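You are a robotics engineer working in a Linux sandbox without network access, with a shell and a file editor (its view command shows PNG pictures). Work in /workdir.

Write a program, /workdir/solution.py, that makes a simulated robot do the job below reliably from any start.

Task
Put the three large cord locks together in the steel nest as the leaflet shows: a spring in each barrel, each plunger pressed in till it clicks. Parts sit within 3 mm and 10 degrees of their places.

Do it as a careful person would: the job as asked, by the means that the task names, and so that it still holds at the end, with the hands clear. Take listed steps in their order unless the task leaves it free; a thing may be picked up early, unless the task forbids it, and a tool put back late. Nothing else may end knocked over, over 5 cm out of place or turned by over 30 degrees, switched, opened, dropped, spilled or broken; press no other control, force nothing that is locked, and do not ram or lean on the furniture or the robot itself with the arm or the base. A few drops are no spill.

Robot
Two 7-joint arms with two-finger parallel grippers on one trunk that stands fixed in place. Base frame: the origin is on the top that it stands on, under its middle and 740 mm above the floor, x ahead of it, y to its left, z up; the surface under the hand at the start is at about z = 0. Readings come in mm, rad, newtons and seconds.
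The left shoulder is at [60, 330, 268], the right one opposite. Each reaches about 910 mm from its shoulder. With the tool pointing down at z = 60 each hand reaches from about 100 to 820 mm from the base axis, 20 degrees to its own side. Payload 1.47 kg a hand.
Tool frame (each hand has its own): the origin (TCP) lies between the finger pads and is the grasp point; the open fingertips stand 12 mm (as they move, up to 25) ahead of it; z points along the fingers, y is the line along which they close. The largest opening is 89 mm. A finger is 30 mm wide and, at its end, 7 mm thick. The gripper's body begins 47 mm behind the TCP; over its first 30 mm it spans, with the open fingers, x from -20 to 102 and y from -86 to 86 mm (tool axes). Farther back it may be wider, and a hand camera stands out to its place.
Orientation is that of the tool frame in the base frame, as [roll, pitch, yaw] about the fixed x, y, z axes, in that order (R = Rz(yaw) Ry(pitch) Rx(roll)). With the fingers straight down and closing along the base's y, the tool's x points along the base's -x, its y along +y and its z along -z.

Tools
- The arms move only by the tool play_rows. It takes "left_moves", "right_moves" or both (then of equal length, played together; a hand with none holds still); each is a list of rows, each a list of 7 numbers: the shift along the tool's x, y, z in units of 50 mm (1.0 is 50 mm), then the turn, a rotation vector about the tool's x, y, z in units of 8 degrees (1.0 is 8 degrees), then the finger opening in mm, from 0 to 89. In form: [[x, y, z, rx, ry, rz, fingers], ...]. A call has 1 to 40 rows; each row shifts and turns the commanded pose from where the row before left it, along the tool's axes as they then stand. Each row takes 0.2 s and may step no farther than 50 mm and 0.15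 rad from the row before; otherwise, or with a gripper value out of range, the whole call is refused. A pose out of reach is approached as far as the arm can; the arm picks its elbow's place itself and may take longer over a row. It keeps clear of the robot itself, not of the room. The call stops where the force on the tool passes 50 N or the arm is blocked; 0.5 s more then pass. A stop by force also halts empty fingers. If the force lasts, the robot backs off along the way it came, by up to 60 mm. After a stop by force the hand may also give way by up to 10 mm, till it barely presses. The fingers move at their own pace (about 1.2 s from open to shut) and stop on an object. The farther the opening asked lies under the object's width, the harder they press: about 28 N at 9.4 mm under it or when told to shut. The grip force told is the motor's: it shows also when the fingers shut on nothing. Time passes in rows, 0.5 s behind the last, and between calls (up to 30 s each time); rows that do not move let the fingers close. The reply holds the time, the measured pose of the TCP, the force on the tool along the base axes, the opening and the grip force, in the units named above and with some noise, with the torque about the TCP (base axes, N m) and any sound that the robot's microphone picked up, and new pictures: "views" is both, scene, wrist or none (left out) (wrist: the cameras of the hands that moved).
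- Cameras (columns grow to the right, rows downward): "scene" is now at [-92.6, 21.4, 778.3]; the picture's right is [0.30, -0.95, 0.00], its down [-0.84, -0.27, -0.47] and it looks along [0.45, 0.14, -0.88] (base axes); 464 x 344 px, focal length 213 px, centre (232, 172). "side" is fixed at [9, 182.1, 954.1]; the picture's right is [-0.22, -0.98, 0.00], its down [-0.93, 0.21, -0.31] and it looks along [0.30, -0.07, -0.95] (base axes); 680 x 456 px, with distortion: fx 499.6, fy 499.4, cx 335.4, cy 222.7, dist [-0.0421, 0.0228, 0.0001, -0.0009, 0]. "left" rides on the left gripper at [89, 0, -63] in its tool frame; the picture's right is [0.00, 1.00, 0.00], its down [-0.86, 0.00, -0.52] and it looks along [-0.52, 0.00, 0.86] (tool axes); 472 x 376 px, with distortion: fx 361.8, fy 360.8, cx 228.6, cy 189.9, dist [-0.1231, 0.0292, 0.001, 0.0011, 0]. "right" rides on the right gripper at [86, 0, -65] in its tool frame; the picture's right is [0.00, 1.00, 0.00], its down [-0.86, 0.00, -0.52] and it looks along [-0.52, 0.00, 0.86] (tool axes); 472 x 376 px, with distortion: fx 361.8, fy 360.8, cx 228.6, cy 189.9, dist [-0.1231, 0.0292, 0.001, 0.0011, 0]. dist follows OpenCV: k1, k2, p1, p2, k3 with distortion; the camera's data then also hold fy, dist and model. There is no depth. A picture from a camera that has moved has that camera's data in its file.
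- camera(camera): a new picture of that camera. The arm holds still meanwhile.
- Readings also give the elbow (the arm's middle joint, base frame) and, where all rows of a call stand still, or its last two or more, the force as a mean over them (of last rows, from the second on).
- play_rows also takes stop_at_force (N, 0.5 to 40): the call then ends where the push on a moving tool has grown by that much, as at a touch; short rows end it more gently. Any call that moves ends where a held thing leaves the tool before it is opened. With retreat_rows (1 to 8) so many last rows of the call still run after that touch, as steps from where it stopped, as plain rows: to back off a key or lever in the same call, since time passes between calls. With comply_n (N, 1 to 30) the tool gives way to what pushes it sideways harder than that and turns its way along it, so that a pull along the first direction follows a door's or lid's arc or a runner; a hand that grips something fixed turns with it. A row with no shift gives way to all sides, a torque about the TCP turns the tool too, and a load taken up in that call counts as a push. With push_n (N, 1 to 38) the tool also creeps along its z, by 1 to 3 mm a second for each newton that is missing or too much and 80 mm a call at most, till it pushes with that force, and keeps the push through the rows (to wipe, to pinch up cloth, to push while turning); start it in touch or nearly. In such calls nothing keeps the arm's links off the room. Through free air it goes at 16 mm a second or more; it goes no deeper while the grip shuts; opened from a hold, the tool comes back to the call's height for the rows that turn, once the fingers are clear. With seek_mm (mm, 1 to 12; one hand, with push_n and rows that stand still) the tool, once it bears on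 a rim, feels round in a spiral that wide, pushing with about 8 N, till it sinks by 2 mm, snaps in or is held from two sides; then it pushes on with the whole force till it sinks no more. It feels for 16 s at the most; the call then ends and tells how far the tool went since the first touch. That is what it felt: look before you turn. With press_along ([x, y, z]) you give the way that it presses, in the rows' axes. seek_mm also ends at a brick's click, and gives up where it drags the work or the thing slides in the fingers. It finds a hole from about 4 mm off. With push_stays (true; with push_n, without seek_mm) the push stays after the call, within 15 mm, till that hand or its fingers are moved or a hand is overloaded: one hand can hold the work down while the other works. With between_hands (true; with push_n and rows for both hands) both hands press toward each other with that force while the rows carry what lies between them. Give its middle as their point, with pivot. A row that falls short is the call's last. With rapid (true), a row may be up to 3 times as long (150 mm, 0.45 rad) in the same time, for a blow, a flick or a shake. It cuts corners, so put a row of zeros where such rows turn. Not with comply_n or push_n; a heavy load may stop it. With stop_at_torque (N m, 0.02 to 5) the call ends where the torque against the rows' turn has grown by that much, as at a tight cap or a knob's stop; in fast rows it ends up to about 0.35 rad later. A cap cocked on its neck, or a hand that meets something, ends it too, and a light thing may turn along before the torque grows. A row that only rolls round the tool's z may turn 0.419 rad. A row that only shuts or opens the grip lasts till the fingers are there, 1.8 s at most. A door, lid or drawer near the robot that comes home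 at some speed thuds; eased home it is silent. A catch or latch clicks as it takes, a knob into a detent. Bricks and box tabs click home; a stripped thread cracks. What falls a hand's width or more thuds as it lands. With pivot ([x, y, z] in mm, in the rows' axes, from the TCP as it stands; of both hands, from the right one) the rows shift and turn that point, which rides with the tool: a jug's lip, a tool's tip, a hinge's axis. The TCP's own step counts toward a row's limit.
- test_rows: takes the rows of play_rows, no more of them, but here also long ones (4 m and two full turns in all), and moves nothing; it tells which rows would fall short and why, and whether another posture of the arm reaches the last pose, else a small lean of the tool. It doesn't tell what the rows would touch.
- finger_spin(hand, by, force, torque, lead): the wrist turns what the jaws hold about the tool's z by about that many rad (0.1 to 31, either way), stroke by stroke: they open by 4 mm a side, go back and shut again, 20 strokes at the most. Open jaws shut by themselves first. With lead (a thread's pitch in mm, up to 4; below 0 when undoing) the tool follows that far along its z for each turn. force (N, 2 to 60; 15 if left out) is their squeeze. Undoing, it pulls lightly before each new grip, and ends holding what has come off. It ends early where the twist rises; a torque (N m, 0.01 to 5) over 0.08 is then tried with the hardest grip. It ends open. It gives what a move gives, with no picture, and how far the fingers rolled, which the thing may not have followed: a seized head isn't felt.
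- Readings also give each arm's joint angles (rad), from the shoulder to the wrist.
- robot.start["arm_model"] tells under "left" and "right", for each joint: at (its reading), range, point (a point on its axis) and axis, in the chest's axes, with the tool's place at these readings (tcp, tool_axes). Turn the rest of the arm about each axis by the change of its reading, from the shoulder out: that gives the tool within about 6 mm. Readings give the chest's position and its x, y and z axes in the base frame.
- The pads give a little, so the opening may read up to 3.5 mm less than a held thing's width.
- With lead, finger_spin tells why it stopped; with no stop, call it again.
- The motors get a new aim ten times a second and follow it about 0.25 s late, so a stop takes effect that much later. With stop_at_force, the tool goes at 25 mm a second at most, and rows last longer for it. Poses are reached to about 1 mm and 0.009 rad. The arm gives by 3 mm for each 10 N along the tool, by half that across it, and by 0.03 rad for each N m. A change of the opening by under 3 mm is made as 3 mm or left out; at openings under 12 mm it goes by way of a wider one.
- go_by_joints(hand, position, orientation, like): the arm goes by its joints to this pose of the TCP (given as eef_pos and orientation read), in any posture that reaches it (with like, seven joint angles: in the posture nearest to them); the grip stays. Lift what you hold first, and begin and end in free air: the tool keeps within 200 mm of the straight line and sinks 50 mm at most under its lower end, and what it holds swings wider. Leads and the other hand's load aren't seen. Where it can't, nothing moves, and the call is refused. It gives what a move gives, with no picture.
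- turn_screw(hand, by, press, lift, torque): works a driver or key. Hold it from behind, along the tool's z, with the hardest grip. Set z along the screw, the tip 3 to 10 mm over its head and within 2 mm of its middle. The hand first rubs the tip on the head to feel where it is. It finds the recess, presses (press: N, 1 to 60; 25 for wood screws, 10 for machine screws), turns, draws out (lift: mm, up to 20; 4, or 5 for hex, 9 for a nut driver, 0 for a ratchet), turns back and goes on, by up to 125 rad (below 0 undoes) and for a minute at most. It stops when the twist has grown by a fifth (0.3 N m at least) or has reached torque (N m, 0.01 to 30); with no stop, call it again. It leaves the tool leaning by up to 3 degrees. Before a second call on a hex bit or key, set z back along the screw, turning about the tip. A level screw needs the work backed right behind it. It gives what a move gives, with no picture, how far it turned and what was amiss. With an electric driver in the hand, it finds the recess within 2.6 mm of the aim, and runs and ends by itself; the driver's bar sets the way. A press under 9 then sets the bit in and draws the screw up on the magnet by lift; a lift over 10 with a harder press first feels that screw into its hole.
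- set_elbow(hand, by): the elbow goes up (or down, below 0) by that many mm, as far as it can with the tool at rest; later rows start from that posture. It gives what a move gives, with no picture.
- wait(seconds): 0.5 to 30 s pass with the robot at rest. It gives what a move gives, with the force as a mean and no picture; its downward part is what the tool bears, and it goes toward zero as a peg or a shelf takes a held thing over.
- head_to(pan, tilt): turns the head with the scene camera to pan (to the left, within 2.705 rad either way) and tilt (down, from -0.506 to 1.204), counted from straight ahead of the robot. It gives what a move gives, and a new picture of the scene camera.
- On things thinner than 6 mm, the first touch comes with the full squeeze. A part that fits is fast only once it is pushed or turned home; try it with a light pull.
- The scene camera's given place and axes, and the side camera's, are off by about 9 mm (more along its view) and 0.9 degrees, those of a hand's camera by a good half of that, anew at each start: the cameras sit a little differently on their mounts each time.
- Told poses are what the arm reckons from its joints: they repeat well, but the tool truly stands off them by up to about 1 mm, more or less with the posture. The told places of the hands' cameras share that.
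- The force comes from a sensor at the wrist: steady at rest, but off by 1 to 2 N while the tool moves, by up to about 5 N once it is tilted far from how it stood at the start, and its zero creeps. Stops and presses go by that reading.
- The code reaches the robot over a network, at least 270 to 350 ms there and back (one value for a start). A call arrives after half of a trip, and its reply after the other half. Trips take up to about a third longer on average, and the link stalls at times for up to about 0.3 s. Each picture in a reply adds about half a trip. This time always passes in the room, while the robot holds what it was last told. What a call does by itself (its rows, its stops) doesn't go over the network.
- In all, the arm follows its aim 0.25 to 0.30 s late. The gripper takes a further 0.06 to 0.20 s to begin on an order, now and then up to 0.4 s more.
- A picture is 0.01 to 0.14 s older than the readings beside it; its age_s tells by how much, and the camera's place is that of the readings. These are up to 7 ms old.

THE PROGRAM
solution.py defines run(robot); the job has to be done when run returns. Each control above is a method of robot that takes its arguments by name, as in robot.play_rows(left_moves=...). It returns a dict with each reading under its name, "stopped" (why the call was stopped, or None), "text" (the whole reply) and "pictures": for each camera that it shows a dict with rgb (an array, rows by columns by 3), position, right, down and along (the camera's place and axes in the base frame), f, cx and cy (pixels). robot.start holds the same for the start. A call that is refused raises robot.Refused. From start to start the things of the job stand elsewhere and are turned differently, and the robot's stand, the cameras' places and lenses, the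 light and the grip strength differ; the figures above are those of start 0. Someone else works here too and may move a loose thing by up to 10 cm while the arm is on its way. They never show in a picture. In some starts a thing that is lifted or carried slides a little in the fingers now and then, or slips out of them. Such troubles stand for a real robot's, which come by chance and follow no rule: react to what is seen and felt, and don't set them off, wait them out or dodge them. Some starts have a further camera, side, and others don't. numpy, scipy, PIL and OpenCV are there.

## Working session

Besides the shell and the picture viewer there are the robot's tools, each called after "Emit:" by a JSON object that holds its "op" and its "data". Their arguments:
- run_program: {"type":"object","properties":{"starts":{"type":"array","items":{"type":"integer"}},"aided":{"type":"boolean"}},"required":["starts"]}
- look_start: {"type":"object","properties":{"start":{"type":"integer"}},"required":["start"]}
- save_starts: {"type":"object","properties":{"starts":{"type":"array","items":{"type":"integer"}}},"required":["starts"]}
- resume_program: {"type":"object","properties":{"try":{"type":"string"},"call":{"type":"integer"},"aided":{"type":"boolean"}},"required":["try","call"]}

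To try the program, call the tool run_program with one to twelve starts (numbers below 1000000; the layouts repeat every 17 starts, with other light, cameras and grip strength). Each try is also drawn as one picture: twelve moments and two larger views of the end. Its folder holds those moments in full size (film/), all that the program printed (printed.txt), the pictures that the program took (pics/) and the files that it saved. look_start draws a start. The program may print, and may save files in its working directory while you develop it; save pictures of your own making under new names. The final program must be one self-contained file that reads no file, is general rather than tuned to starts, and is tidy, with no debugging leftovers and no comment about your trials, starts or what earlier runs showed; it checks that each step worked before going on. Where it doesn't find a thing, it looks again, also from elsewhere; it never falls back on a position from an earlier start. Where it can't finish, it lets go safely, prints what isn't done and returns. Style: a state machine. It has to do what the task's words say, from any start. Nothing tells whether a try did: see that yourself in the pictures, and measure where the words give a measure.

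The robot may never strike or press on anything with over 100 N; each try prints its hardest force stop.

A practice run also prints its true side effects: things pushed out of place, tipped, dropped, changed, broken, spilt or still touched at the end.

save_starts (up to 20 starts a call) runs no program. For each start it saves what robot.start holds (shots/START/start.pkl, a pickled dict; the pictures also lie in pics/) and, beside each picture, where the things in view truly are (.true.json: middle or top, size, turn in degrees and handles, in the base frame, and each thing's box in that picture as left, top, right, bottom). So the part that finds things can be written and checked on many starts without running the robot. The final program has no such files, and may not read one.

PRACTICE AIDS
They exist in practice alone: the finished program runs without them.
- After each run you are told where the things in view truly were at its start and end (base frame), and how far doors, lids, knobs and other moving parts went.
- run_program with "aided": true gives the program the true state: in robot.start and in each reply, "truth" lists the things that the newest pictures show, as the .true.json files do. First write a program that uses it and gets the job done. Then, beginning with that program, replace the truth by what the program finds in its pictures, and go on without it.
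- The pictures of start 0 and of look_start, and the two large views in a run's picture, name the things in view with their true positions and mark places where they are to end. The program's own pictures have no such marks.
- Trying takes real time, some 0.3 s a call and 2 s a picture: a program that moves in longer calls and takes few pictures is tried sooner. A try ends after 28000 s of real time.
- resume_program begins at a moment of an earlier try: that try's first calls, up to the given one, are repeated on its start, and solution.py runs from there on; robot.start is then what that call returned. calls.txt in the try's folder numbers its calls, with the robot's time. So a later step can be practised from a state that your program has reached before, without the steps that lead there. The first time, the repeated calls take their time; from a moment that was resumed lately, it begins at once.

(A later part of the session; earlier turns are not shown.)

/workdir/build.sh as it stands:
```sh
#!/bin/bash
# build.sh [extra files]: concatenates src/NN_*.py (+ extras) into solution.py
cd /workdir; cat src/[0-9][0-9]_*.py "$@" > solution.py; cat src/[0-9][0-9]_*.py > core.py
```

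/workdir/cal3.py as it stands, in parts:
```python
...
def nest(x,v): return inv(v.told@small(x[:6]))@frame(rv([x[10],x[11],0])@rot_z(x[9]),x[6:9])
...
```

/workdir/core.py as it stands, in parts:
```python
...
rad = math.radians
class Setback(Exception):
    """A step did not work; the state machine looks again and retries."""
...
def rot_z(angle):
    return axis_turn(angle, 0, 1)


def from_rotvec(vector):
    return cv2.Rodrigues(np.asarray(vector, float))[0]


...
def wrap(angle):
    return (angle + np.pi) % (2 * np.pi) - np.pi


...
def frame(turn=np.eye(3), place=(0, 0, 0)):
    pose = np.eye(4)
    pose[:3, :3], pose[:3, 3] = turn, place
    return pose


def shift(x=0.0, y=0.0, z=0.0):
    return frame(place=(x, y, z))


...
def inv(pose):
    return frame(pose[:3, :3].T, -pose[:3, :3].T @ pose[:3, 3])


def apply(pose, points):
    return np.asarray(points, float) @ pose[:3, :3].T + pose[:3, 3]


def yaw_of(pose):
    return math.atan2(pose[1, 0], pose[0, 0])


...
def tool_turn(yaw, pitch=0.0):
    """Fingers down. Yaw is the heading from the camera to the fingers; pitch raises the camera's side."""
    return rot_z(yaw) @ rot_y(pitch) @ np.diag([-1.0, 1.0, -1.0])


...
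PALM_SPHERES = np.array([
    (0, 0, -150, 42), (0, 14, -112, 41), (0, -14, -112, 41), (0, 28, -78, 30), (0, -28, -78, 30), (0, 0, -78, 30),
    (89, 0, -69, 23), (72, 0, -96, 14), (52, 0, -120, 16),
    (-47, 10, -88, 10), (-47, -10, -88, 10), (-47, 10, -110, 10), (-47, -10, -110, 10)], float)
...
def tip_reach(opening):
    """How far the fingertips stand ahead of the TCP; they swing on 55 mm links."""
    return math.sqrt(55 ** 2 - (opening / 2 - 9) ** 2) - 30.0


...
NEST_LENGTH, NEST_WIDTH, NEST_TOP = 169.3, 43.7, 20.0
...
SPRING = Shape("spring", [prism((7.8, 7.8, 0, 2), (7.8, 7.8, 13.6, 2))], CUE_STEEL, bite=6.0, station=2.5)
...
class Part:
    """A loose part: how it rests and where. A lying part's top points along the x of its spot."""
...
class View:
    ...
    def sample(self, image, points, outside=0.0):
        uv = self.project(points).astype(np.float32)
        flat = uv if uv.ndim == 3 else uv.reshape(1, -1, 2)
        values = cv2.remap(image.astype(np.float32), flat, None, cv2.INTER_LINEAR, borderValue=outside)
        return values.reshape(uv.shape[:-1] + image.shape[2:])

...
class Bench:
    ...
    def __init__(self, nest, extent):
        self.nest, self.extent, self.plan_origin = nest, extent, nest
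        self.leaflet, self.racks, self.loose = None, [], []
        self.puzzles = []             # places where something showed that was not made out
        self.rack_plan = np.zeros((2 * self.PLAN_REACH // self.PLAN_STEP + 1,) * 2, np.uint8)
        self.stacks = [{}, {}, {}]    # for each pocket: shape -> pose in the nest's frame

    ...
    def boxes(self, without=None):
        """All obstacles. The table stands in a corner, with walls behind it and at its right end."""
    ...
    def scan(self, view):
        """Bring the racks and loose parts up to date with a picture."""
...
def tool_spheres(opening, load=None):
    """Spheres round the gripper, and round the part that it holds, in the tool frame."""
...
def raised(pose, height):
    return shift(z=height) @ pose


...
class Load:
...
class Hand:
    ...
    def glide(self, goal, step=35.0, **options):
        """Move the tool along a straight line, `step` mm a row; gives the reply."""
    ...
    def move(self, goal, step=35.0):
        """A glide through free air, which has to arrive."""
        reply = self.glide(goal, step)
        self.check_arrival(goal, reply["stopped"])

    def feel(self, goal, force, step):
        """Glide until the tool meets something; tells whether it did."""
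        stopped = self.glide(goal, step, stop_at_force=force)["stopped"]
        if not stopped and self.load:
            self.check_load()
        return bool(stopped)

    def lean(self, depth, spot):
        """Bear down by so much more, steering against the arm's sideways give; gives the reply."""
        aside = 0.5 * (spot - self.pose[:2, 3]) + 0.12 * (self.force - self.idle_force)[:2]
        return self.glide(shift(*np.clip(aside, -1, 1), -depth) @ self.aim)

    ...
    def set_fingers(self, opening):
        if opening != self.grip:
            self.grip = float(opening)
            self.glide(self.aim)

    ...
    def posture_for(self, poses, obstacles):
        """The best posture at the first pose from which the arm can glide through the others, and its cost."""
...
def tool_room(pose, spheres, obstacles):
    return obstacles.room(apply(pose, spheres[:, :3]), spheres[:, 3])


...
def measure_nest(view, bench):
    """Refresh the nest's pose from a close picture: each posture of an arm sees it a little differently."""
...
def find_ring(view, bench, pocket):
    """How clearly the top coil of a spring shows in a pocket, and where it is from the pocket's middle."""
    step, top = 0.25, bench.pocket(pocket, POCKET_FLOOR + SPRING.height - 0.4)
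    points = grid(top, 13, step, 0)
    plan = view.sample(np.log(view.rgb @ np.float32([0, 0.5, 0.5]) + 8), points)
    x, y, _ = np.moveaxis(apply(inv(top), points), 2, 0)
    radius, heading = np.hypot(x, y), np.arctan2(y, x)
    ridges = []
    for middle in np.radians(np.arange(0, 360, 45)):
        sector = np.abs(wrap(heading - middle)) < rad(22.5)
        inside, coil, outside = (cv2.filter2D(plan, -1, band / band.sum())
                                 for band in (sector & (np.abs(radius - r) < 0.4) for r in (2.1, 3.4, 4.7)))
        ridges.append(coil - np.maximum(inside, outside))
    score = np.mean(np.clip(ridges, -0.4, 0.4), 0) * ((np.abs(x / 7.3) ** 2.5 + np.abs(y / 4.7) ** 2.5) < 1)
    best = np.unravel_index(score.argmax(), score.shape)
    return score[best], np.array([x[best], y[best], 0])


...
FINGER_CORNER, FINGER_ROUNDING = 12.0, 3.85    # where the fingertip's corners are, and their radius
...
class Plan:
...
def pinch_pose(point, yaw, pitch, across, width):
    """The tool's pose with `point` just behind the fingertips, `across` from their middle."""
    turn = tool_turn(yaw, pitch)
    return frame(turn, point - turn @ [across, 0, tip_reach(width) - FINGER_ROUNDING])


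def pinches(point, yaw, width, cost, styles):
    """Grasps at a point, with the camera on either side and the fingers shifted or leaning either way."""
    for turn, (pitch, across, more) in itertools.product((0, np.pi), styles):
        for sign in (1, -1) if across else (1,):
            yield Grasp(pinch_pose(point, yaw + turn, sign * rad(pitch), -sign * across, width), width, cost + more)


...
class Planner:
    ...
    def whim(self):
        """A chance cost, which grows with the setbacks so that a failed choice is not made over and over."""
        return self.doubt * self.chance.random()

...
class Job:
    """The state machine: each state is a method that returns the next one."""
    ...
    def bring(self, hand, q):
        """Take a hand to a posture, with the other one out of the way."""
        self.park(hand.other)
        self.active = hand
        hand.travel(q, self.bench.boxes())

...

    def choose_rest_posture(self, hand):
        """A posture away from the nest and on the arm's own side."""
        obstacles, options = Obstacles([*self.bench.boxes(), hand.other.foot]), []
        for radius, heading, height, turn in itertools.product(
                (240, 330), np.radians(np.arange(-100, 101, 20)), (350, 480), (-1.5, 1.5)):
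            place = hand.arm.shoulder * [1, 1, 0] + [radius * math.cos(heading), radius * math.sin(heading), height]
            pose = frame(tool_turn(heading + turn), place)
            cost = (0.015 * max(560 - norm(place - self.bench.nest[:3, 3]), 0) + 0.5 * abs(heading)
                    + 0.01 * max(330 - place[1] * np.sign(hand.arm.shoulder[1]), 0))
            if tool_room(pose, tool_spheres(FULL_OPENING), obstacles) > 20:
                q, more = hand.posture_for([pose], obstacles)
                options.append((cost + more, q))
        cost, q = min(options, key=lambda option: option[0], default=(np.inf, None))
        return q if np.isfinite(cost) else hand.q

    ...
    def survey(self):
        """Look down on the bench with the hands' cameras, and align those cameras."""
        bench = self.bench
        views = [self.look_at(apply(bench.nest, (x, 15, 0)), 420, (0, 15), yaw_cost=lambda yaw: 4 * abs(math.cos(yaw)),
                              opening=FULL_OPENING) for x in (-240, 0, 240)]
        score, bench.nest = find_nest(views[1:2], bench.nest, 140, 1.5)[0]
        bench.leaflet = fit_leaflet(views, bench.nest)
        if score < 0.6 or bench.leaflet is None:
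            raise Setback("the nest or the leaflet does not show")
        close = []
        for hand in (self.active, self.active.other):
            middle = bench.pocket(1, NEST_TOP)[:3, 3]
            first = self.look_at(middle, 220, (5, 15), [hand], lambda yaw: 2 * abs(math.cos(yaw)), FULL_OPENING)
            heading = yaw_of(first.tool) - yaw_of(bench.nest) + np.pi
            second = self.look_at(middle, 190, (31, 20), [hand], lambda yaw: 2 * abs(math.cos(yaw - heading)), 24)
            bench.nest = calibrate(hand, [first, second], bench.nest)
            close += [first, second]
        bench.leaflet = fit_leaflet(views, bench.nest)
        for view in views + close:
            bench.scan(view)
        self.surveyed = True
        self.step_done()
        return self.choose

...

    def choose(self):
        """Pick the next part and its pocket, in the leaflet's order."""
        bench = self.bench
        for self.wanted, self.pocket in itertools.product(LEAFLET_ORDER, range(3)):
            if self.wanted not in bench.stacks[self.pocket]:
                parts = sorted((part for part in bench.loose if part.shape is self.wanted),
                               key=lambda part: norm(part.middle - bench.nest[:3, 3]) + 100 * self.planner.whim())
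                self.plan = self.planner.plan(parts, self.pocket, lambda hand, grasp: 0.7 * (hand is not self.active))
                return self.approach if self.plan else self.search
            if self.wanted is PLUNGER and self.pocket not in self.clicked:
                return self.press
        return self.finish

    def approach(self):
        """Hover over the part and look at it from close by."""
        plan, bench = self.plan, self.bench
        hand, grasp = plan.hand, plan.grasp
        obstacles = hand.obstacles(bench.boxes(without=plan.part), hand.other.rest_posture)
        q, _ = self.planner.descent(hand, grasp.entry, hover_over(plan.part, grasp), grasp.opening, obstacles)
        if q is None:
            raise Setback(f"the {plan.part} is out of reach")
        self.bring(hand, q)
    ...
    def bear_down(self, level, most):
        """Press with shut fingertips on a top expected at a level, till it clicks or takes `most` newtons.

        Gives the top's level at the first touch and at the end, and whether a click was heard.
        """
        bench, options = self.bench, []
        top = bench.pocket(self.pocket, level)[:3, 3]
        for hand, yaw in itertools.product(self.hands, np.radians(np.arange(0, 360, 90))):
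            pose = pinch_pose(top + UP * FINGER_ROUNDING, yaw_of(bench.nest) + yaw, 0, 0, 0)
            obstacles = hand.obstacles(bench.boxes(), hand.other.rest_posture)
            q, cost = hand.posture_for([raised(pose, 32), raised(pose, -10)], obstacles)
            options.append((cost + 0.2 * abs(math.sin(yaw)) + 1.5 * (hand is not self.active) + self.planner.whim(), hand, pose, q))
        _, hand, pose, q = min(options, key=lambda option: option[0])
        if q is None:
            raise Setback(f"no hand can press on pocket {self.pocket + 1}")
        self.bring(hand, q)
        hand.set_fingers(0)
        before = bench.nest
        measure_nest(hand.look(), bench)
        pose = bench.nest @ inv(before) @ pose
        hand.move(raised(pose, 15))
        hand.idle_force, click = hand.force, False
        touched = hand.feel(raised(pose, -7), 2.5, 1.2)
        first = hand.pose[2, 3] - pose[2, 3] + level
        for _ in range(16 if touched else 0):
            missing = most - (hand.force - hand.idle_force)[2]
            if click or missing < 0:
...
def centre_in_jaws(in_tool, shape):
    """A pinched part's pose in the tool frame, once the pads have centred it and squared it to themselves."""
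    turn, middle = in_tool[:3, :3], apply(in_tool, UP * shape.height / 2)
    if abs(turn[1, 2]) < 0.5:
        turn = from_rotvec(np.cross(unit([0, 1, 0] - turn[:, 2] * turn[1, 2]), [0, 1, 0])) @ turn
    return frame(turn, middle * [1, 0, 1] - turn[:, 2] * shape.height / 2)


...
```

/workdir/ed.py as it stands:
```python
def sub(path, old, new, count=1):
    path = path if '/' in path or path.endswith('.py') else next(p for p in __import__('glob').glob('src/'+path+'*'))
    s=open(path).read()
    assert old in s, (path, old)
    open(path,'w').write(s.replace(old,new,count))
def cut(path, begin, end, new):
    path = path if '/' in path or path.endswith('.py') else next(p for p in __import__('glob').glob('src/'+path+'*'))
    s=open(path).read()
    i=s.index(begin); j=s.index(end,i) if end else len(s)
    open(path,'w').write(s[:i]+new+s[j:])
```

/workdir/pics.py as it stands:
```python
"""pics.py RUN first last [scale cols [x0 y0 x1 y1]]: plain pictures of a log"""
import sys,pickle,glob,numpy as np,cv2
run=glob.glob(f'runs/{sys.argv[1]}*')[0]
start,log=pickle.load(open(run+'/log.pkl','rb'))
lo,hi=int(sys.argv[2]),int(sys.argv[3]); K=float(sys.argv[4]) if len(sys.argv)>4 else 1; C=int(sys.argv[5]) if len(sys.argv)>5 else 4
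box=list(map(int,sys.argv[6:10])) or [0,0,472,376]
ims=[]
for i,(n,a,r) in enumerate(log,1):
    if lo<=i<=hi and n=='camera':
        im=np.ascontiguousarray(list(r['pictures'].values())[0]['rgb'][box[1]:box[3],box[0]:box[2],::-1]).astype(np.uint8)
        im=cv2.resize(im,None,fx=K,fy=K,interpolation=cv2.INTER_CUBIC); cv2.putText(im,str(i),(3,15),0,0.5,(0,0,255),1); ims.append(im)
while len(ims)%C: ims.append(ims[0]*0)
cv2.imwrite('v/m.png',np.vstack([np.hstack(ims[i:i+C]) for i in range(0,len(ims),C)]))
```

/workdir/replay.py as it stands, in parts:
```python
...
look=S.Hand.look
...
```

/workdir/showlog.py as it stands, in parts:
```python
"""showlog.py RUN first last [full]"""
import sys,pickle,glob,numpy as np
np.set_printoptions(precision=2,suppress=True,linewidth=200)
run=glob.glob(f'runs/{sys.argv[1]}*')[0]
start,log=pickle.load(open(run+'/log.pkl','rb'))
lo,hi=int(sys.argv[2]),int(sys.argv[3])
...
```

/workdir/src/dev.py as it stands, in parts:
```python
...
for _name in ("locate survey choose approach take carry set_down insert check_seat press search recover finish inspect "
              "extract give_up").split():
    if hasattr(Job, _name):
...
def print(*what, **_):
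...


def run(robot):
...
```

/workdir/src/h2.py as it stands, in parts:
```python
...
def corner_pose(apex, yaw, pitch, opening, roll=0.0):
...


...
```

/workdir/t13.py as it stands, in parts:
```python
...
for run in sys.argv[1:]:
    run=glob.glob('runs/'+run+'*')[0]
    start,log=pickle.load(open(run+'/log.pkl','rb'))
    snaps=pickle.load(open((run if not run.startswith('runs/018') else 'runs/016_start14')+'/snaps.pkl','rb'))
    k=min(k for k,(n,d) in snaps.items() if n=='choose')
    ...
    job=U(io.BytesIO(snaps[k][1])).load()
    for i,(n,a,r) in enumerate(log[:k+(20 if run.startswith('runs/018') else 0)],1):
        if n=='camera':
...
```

```bash
cd /workdir && sed -i "s#glob.glob('runs/'+run+'\*')\[0\]#sorted(glob.glob('runs/'+run+'*'))[0]#" t13.py replay.py && sed -i "s#glob.glob(f'runs/{sys.argv\[1\]}\*')\[0\]#sorted(glob.glob(f'runs/{sys.argv[1]}*'))[0]#" replay.py showlog.py pics.py && python t13.py 016_start1 && python - <<'E'
from ed import *
sub('70','''def pinches(point''','''def corner_pose(point, yaw, roll=0.0):
    """The tool's pose, leaning by half a right angle, with the lower corners of the fingertips round a point."""
    turn = from_rotvec(rot_z(yaw) @ [roll, 0, 0]) @ tool_turn(yaw, np.pi / 4)
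    return frame(turn, point - turn @ [-15, 0, tip_reach(SPRING.width)])


def pinches(point''')
sub('80','''    def choose(self):
        """Pick the next part and its pocket, in the leaflet's order."""
        bench = self.bench
''','''    def choose(self):
        """Pick the next part and its pocket, in the leaflet's order."""
        bench = self.bench
        if bench.crowded:
            return self.clear_pocket
''')
sub('80','''    def approach(self):''','''    def clear_pocket(self):
        """If a spring stands in a pocket, pick it out: only the corners of the fingertips fit in beside it."""
        bench, pocket = self.bench, min(self.bench.crowded)
        top = bench.pocket(pocket, NEST_TOP)[:3, 3]
        yaws = yaw_of(bench.nest) + np.radians([90, -90])
        hand, pose = self.hover_at([corner_pose(top, yaw) for yaw in yaws], 25, 30)
        view, yaw = hand.look(), yaw_of(pose) + np.pi
        bench.scan(view)
        score, offset = find_ring(view, bench, pocket)
        print("ring", score, offset)  # DEBUG
        if score < 0.17:
            bench.crowded.remove(pocket)
            return self.choose

        def straddle(share, depth):
            """The finger on the narrow side is the higher one, so that its inner edge dips in beside the spring."""
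            point = apply(bench.pocket(pocket, NEST_TOP - depth), offset * [share, 1, 0])
            roll = rad(np.clip(5 * offset[0], -16, 16)) * share * math.sin(yaw_of(bench.nest) - yaw)
            return corner_pose(point, yaw, roll)

        hand.set_fingers(SPRING.width + 1.7)
        hand.move(straddle(1, -5))
        hand.idle_force = hand.force
        hand.feel(straddle(1, 4), 2.5, 0.8)
        print("first", bench.nest[:3, :3].T @ (hand.pose - straddle(1, 0))[:3, 3], hand.force)  # DEBUG
        hand.glide(straddle(0, 3), 0.8)
        print("slid", bench.nest[:3, :3].T @ (hand.pose - straddle(0, 0))[:3, 3], hand.force)  # DEBUG
        hand.lean(1.5, straddle(0, 0)[:2, 3])
        print("leant", bench.nest[:3, :3].T @ (hand.pose - straddle(0, 0))[:3, 3], hand.force)  # DEBUG
        hand.look()  # DEBUG
        if hand.pose[2, 3] > straddle(0, 1.2)[2, 3]:
            raise Setback("the fingers did not get in beside the spring")
        hand.set_fingers(0)
        print("shut", bench.nest[:3, :3].T @ (hand.pose - straddle(0, 0))[:3, 3], hand.force, hand.opening)  # DEBUG
        if hand.opening < SPRING.width - 3.5:
            raise Setback("the fingers did not close on the spring in the pocket")
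        part = Part(SPRING, "upright", bench.pocket(pocket) @ shift(y=offset[1]))
        hand.load = Load(SPRING, centre_in_jaws(inv(hand.pose) @ part.pose, SPRING), SPRING.width)
        hand.move(raised(hand.aim, 22), 3)
        hand.look()  # DEBUG
        self.plan, self.refusals = Plan(hand, part, None, None, 0), 2
        bench.crowded.remove(pocket)
        return self.recover

    def approach(self):''')
sub('80','''    def choose_rest_posture''','''    def hover_at(self, poses, height, opening):
        """Bring the handiest hand over whichever of the poses suits best; gives the hand and that pose."""
        options = []
        for hand, pose in itertools.product(self.hands, poses):
            obstacles = hand.obstacles(self.bench.boxes(), hand.other.rest_posture)
            if tool_room(pose, tool_spheres(opening)[:len(PALM_SPHERES)], obstacles) > 5:
                q, cost = hand.posture_for([raised(pose, height), raised(pose, -10)], obstacles)
                options.append((cost + 1.5 * (hand is not self.active) + self.planner.whim(), hand, pose, q))
        cost, hand, pose, q = min(options, key=lambda option: option[0], default=(np.inf, None, None, None))
        if not np.isfinite(cost):
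            raise Setback("no hand can reach over the pocket")
        self.bring(hand, q)
        hand.set_fingers(opening)
        return hand, pose

    def choose_rest_posture''')
cut('80','''        bench, options = self.bench, []
        top = bench.pocket(self.pocket, level)''','''        before = bench.nest
        measure_nest(hand.look(), bench)''','''        bench = self.bench
        top = bench.pocket(self.pocket, level + FINGER_ROUNDING)[:3, 3]
        yaws = yaw_of(bench.nest) + np.radians([0, 90, 180, 270])
        hand, pose = self.hover_at([pinch_pose(top, yaw, 0, 0, 0) for yaw in yaws], 32, 0)
''')
sub('80','''        self.surveyed = True
''','''        bench.crowded = {pocket for pocket in range(3) for view in close[::2] if find_ring(view, bench, pocket)[0] > 0.06}
        self.surveyed = True
''')
sub('50','''        self.stacks = [{}''','''        self.crowded = set()          # the pockets in which a loose spring may stand
        self.stacks = [{}''')
sub('src/dev.py','"extract give_up"','"clear_pocket give_up"')
E
cat > src/h3.py <<'E'

RESUME = ("016_start14", 21)
Job.approach = lambda self: None


def HOOK(job):
    job.bench.crowded = {2}
    return "choose"
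E
./build.sh src/dev.py src/h3.py
```

```text
runs/016_start1 11 -0.00 [-13. -13.] (12) | 0.37 [1.   2.75] (5) | 0.00 [-13. -13.] (12)
runs/016_start1 14 -0.00 [-13. -13.] (21) | 0.12 [0.5 3. ] (32) | -0.00 [-13. -13.] (42)
runs/016_start1 17 0.00 [-2.75  1.5 ] (12) | 0.31 [1.   2.75] (4) | -0.00 [-13. -13.] (11)
runs/016_start1 20 0.05 [-1.75  0.  ] (40) | 0.15 [1.5  2.75] (30) | 0.02 [-2.    1.75] (18)
```

Emit:
{"op": "resume_program", "data": {"try": "016_start14", "call": 21}}

```text
start 14: the program ran to its end; ended at 115 s after 49 calls; force stops 0; side effects: none; picture: runs/019_start14/film.png
truly, at the start (base frame, mm): large lock barrel middle [423.0, -102.0, 18.0], turned 57.0 degrees; large lock spring middle [288.0, -138.0, 7.0], turned 162.0 degrees; large lock barrel middle [235.0, 77.0, 18.0], turned 81.0 degrees; large lock spring middle [408.0, -185.0, 13.0], turned 42.0 degrees; large lock barrel middle [212.0, -121.0, 18.0], turned 20.0 degrees; large lock spring middle [467.0, -130.0, 7.0], turned -158.0 degrees; large lock plunger middle [346.0, -67.0, 6.0], turned 153.0 degrees; large lock plunger middle [583.0, -370.0, 6.0], turned 146.0 degrees; large lock plunger middle [309.0, -194.0, 6.0], turned 45.0 degrees; leaflet middle [549.0, 23.0, 133.0], turned -45.0 degrees; barrel rack middle [250.0, -12.0, 9.0], turned -45.0 degrees; plunger rack middle [518.0, -281.0, 9.0], turned -45.0 degrees
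truly, at the end (base frame, mm): large lock spring middle [288.0, -138.0, 7.0], turned 162.0 degrees; large lock barrel middle [235.0, 77.0, 18.0], turned 81.0 degrees; large lock spring middle [408.0, -179.0, 13.0], turned 50.0 degrees; large lock barrel middle [212.0, -121.0, 18.0], turned 20.0 degrees; large lock plunger middle [346.0, -67.0, 6.0], turned 153.0 degrees; large lock plunger middle [583.0, -370.0, 6.0], turned 146.0 degrees; large lock plunger middle [309.0, -194.0, 6.0], turned 45.0 degrees; plunger rack middle [518.0, -281.0, 9.0], turned -45.0 degrees; leaflet middle [549.0, 23.0, 133.0], turned -45.0 degrees; barrel rack middle [250.0, -12.0, 9.0], turned -45.0 degrees
[21] == clear_pocket call 21 t=35
[25] ring 0.40000004 [ 2.25 -0.75  0.  ]
[28] first [ 0.82  0.08 -2.39] [0.8 0.1 1. ]
[29] slid [ 0.2  -0.42 -1.54] [0.2 1.3 4.4]
[30] leant [ 0.2  -0.42 -1.74] [0.3 0.6 5.7]
[32]    [call 32 stopped: stopped in row 1 (left hand): the held thing left the tool; the commanded pose is now the measured one]
[32] shut [-0.43 -1.34 -3.74] [0.3 0.2 1.3] 0.0
[32] Setback in clear_pocket: the fingers did not close on the spring in the pocket
[32] == recover call 32 t=54
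[33] == clear_pocket call 33 t=56
[36] ring 0.3489796 [4.75 2.75 0.  ]
[39] first [ 0.16  0.32 -2.5 ] [0.9 0.3 1.5]
[40] slid [ 1.19 -0.16 -0.88] [0.  1.2 4.5]
[41] leant [ 1.19 -0.16 -0.98] [-0.3  0.8  7. ]
[42] Setback in clear_pocket: the fingers did not get in beside the spring
[42] == recover call 42 t=69
[43] == clear_pocket call 43 t=72
[46] ring 0.40000004 [2.75 3.25 0.  ]
[49] first [ 0.78 -0.83 -2.92] [ 0.6 -1.1  2.2]
[50] slid [-0.61  0.14 -2.43] [ 1.4 -0.7  1.3]
[51] leant [-0.54  0.07 -2.43] [0.8 0.2 2.8]
[53]    [call 53 stopped: stopped in row 1 (left hand): the held thing left the tool; the commanded pose is now the measured one]
[53] shut [-0.04 -3.67 -3.13] [ 0.1 -0.5  1.3] 0.0
[53] Setback in clear_pocket: the fingers did not close on the spring in the pocket
[53] == recover call 53 t=87
[54] == clear_pocket call 54 t=89
[57] ring 0.34705818 [0.75 4.   0.  ]
[60] first [ 0.77 -0.3  -1.51] [0.7 0.1 0.9]
[61] slid [ 0.17 -1.07 -1.77] [-0.4  0.4  3.5]
[62] leant [ 0.74 -0.93 -1.97] [-1.5  0.   5.9]
[64] shut [ 0.81 -0.72 -0.77] [-0.9  0.1  7.6] 0.0
[64] Setback in clear_pocket: the fingers did not close on the spring in the pocket
[64] == recover call 64 t=103
[65]    [call 65 stopped: stopped in row 3 (left hand): the held thing left the tool; the commanded pose is now the measured one]
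[65] Setback in recover: the left hand did not arrive: stopped in row 3 (left hand): the held thing left the tool; the commanded pose is now the measured one
[65] == recover call 65 t=104
[66] == clear_pocket call 66 t=106
[70] ring 0.018727124 [-2.5   3.75  0.  ]
```

```bash
cd /workdir && python pics.py 019 22 70 1.8 5 130 170 330 376
```

```text
(no output)
```

View /workdir/v/m.png

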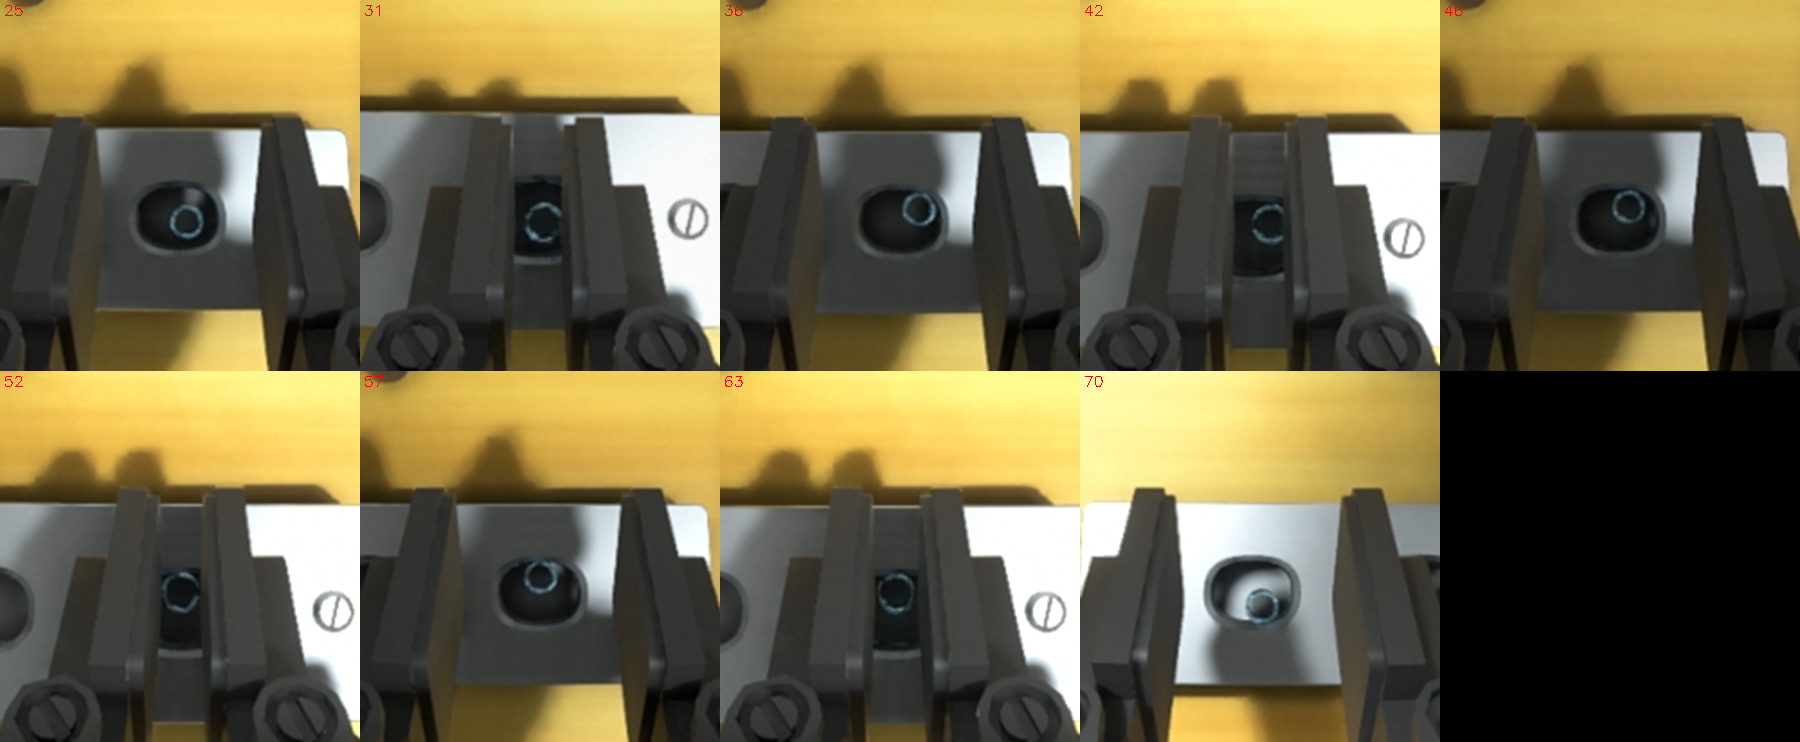

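```bash
cd /workdir && cat > src/h2.py <<'E'

RESUME = ("016_start14", 21)


def HOOK(job):
    bench = job.bench
    top = bench.pocket(1, 20)[:3, 3]
    hand, pose = job.hover_at([corner_pose(top, yaw_of(bench.nest) + rad(y)) for y in (90, -90)], 25, 30)
    yaw = yaw_of(pose) + np.pi
    bench.scan(hand.look())
    for opening, u, v, turn in ((9.5, 21, 0, 0), (9.5, 0, 0, 0), (9.5, 0, 0, 15), (9.5, 0, 0, 25), (9.5, 0, 0, 35), (9.5, 0, 0, 50), (9.5, 0, 0, -25),
                                (9.5, 0, 3, 0), (9.5, 0, 5, 0), (7.8, 0, 0, 0), (7.8, 0, 0, 25), (0, 0, 0, 0), (0, 0, 0, 90), (3, 0, 0, 90)):
        pose = corner_pose(apply(bench.pocket(1, 20), (u, v, 0)), yaw + rad(turn))
        hand.move(raised(pose, 5))
        hand.set_fingers(opening)
        hand.idle_force = hand.force
        hit = hand.feel(raised(pose, -13), 2.5, 0.8)
        first = bench.nest[:3, :3].T @ (hand.pose - pose)[:3, 3]
        hand.glide(raised(hand.aim, -3))
        print(hand.opening, u, v, turn, hit, first, bench.nest[:3, :3].T @ (hand.pose - pose)[:3, 3], bench.nest[:3, :3].T @ hand.force)
        hand.move(raised(pose, 5))
E
./build.sh src/dev.py src/h2.py
```

```text
(no output)
```

Emit:
{"op": "resume_program", "data": {"try": "016_start14", "call": 21}}

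```text
start 14: the program ran to its end; ended at 69 s after 22 calls; force stops 0; side effects: none; picture: runs/020_start14/film.png
truly, at the start (base frame, mm): large lock barrel middle [423.0, -102.0, 18.0], turned 57.0 degrees; large lock spring middle [288.0, -138.0, 7.0], turned 162.0 degrees; large lock barrel middle [235.0, 77.0, 18.0], turned 81.0 degrees; large lock spring middle [408.0, -185.0, 13.0], turned 42.0 degrees; large lock barrel middle [212.0, -121.0, 18.0], turned 20.0 degrees; large lock spring middle [467.0, -130.0, 7.0], turned -158.0 degrees; large lock plunger middle [346.0, -67.0, 6.0], turned 153.0 degrees; large lock plunger middle [583.0, -370.0, 6.0], turned 146.0 degrees; large lock plunger middle [309.0, -194.0, 6.0], turned 45.0 degrees; leaflet middle [549.0, 23.0, 133.0], turned -45.0 degrees; barrel rack middle [250.0, -12.0, 9.0], turned -45.0 degrees; plunger rack middle [518.0, -281.0, 9.0], turned -45.0 degrees
truly, at the end (base frame, mm): large lock barrel middle [423.0, -102.0, 18.0], turned 57.0 degrees; large lock spring middle [288.0, -138.0, 7.0], turned 162.0 degrees; large lock barrel middle [235.0, 77.0, 18.0], turned 81.0 degrees; large lock spring middle [408.0, -185.0, 13.0], turned 42.0 degrees; large lock barrel middle [212.0, -121.0, 18.0], turned 20.0 degrees; large lock spring middle [467.0, -130.0, 7.0], turned -158.0 degrees; large lock plunger middle [346.0, -67.0, 6.0], turned 153.0 degrees; large lock plunger middle [583.0, -370.0, 6.0], turned 146.0 degrees; large lock plunger middle [309.0, -194.0, 6.0], turned 45.0 degrees; plunger rack middle [518.0, -281.0, 9.0], turned -45.0 degrees; barrel rack middle [250.0, -12.0, 9.0], turned -45.0 degrees; leaflet middle [549.0, 23.0,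 133.0], turned -45.0 degrees
[29] 9.9 21 0 0 True [0.16 0.25 0.09] [0.37 0.18 0.09] [-1.91  1.2   5.4 ]
[33] 9.5 0 0 0 True [ 0.16  0.04 -0.81] [ 0.72  0.04 -1.01] [-0.85  0.85  5.5 ]
[37] 9.5 0 0 15 True [ 0.14 -0.27 -0.61] [ 0.49 -0.2  -0.91] [-1.48  0.35  5.  ]
[41] 9.5 0 0 25 True [ 0.28 -0.12 -0.61] [ 0.64 -0.05 -0.81] [-1.63  1.06  5.3 ]
[43] CRASH Traceback (most recent call last):
  File "solution.py", line 2144, in run
    name = HOOK(job)
  File "solution.py", line 2170, in HOOK
    hand.move(raised(pose, 5))
    ~~~~~~~~~^^^^^^^^^^^^^^^^^
  File "solution.py", line 1048, in move
    self.check_arrival(goal, reply["stopped"])
    ~~~~~~~~~~~~~~~~~~^^^^^^^^^^^^^^^^^^^^^^^^
  File "solution.py", line 1067, in check_arrival
    raise Setback(f"the {self.side} hand did not arrive: {stopped or 'it fell short'}")
<run_path>.Setback: the left hand did not arrive: it fell short
```

```bash
cd /workdir && python - <<'E'
from ed import *
cut('65','''    plan = view.sample(np.log(view.rgb @ np.float32([0, 0.5, 0.5]) + 8), points)''','''    best = np.unravel''','''    red, green, blue = np.log(view.rgb + 12).transpose(2, 0, 1)
    plan = view.sample((green + blue) / 2 - red, points)
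    x, y, _ = np.moveaxis(apply(inv(top), points), 2, 0)
    radius, heading = np.hypot(x, y), np.arctan2(y, x)
    ridges = []
    for middle in np.radians(np.arange(0, 360, 45)):
        sector = np.abs(wrap(heading - middle)) < rad(22.5)
        inside, coil, outside = (cv2.filter2D(plan, -1, band / band.sum())
                                 for band in (sector & (np.abs(radius - r) < 0.4) for r in (1.8, 3.4, 5.0)))
        ridges.append(coil - (inside + outside) / 2)
    score = np.mean(np.clip(ridges, -0.1, 0.1), 0) * ((np.abs(x / 7.3) ** 2.5 + np.abs(y / 4.7) ** 2.5) < 1)
''')
sub('t13.py',"(run if not run.startswith('runs/018') else","(run if not run.startswith(('runs/018','runs/019')) else")
sub('t13.py',"(20 if run.startswith('runs/018') else 0)","(50 if run.startswith(('runs/018','runs/019')) else 0)")
sub('t13.py',"{s:.2f}","{s:.3f}")
E
./build.sh src/dev.py; python t13.py 019 016_start1 014_start4 014_start5 014_start12 010_start0 010_start2 | sed 's/runs.//; s/\[[^]]*\]//g' | head -60;  python t13.py 019 | cut -d'|' -f3
```

```text
019_start14 11 0.008  (12) | 0.008  (6) | 0.067  (12)
019_start14 14 0.010  (21) | 0.012  (32) | 0.074  (42)
019_start14 18 0.008  (12) | 0.004  (5) | 0.079  (12)
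019_start14 21 0.011  (40) | 0.009  (30) | 0.096  (18)
019_start14 25 0.008  (27) | 0.017  (15) | 0.100  (2)
019_start14 31 0.008  (17) | 0.094  (2)
019_start14 36 0.009  (27) | 0.015  (15) | 0.097  (2)
019_start14 42 0.010  (18) | 0.086  (4)
019_start14 46 0.010  (27) | 0.013  (15) | 0.100  (2)
019_start14 52 0.009  (17) | 0.100  (4)
019_start14 57 0.010  (27) | 0.011  (14) | 0.100  (2)
019_start14 63 0.008  (18) | 0.097  (4)
019_start14 70 0.008  (27) | 0.012  (14) | 0.100  (2)
016_start1 11 0.006  (12) | 0.066  (5) | 0.007  (12)
016_start1 14 0.010  (21) | 0.060  (32) | 0.011  (42)
016_start1 17 0.007  (12) | 0.078  (4) | 0.010  (11)
016_start1 20 0.014  (40) | 0.074  (30) | 0.007  (18)
014_start4 67 0.009  (11) | 0.010  (5) | 0.011  (12)
014_start4 70 0.008  (20) | 0.008  (31) | 0.010  (40)
014_start4 74 0.006  (12) | 0.006  (6) | 0.011  (13)
014_start4 77 0.009  (41) | 0.011  (31) | 0.008  (19)
014_start5 12 0.021  (12) | 0.010  (6) | 0.016  (12)
014_start5 15 0.015  (20) | 0.013  (32) | 0.014  (41)
014_start5 19 0.007  (12) | 0.006  (5) | 0.006  (11)
014_start5 22 0.007  (19) | 0.007  (31) | 0.008  (40)
014_start12 12 0.017  (13) | 0.012  (6) | 0.008  (12)
014_start12 15 0.013  (15) | 0.020  (28) | 0.017  (38)
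014_start12 20 0.008  (10) | 0.010  (5) | 0.008  (13)
014_start12 23 0.011  (19) | 0.012  (31) | 0.012  (40)
010_start0 12 0.019  (11) | 0.008  (5) | 0.012  (12)
010_start0 15 0.012  (15) | 0.015  (27) | 0.014  (37)
010_start0 18 0.008  (12) | 0.007  (5) | 0.006  (12)
010_start0 21 0.009  (19) | 0.014  (31) | 0.014  (41)
010_start2 14 0.016  (13) | 0.009  (6) | 0.015  (12)
010_start2 17 0.017  (20) | 0.020  (32) | 0.027  (41)
010_start2 20 0.021  (12) | 0.010  (4) | 0.013  (12)
010_start2 23 0.023  (40) | 0.014  (30) | 0.010  (16)
 0.067 [ 0.5  -0.25] (12)
 0.074 [4.75 0.5 ] (42)
 0.079 [ 0.5  -1.75] (12)
 0.096 [ 5.75 -1.75] (18)
 0.100 [ 2.25 -0.75] (2)

 0.097 [4.5 2.5] (2)

 0.100 [2.75 3.  ] (2)

 0.100 [0.25 4.  ] (2)

 0.100 [-2.5   3.25] (2)
```

```bash
cd /workdir && wc -l src/*.py && cat build.sh && ls runs | tail -30
```

```text
    23 src/00_head.py
   111 src/10_geom.py
   149 src/20_arm.py
   140 src/25_shapes.py
   205 src/30_view.py
   170 src/40_find.py
   151 src/50_bench.py
   248 src/60_hand.py
    82 src/65_measure.py
   268 src/70_plan.py
   500 src/80_job.py
   110 src/dev.py
    24 src/e1.py
    38 src/e2.py
    48 src/e3.py
     8 src/h0.py
    20 src/h1.py
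    21 src/h2.py
     8 src/h3.py
    63 src/xarm.py
    44 src/xbase.py
   108 src/xvis.py
  2539 total
#!/bin/bash
# build.sh [extra files]: concatenates src/NN_*.py (+ extras) into solution.py
cd /workdir; cat src/[0-9][0-9]_*.py "$@" > solution.py; cat src/[0-9][0-9]_*.py > core.py
002_start1
003_start0
004_start0
005_start1
007_start0
008_start0
009_start0
009_start5
010_start0
010_start2
011_start0
012_start0
013_start0
014_start10
014_start12
014_start15
014_start3
014_start4
014_start5
015_start14
016_start1
016_start14
017_start14
018_start14
019_start14
020_start14
```

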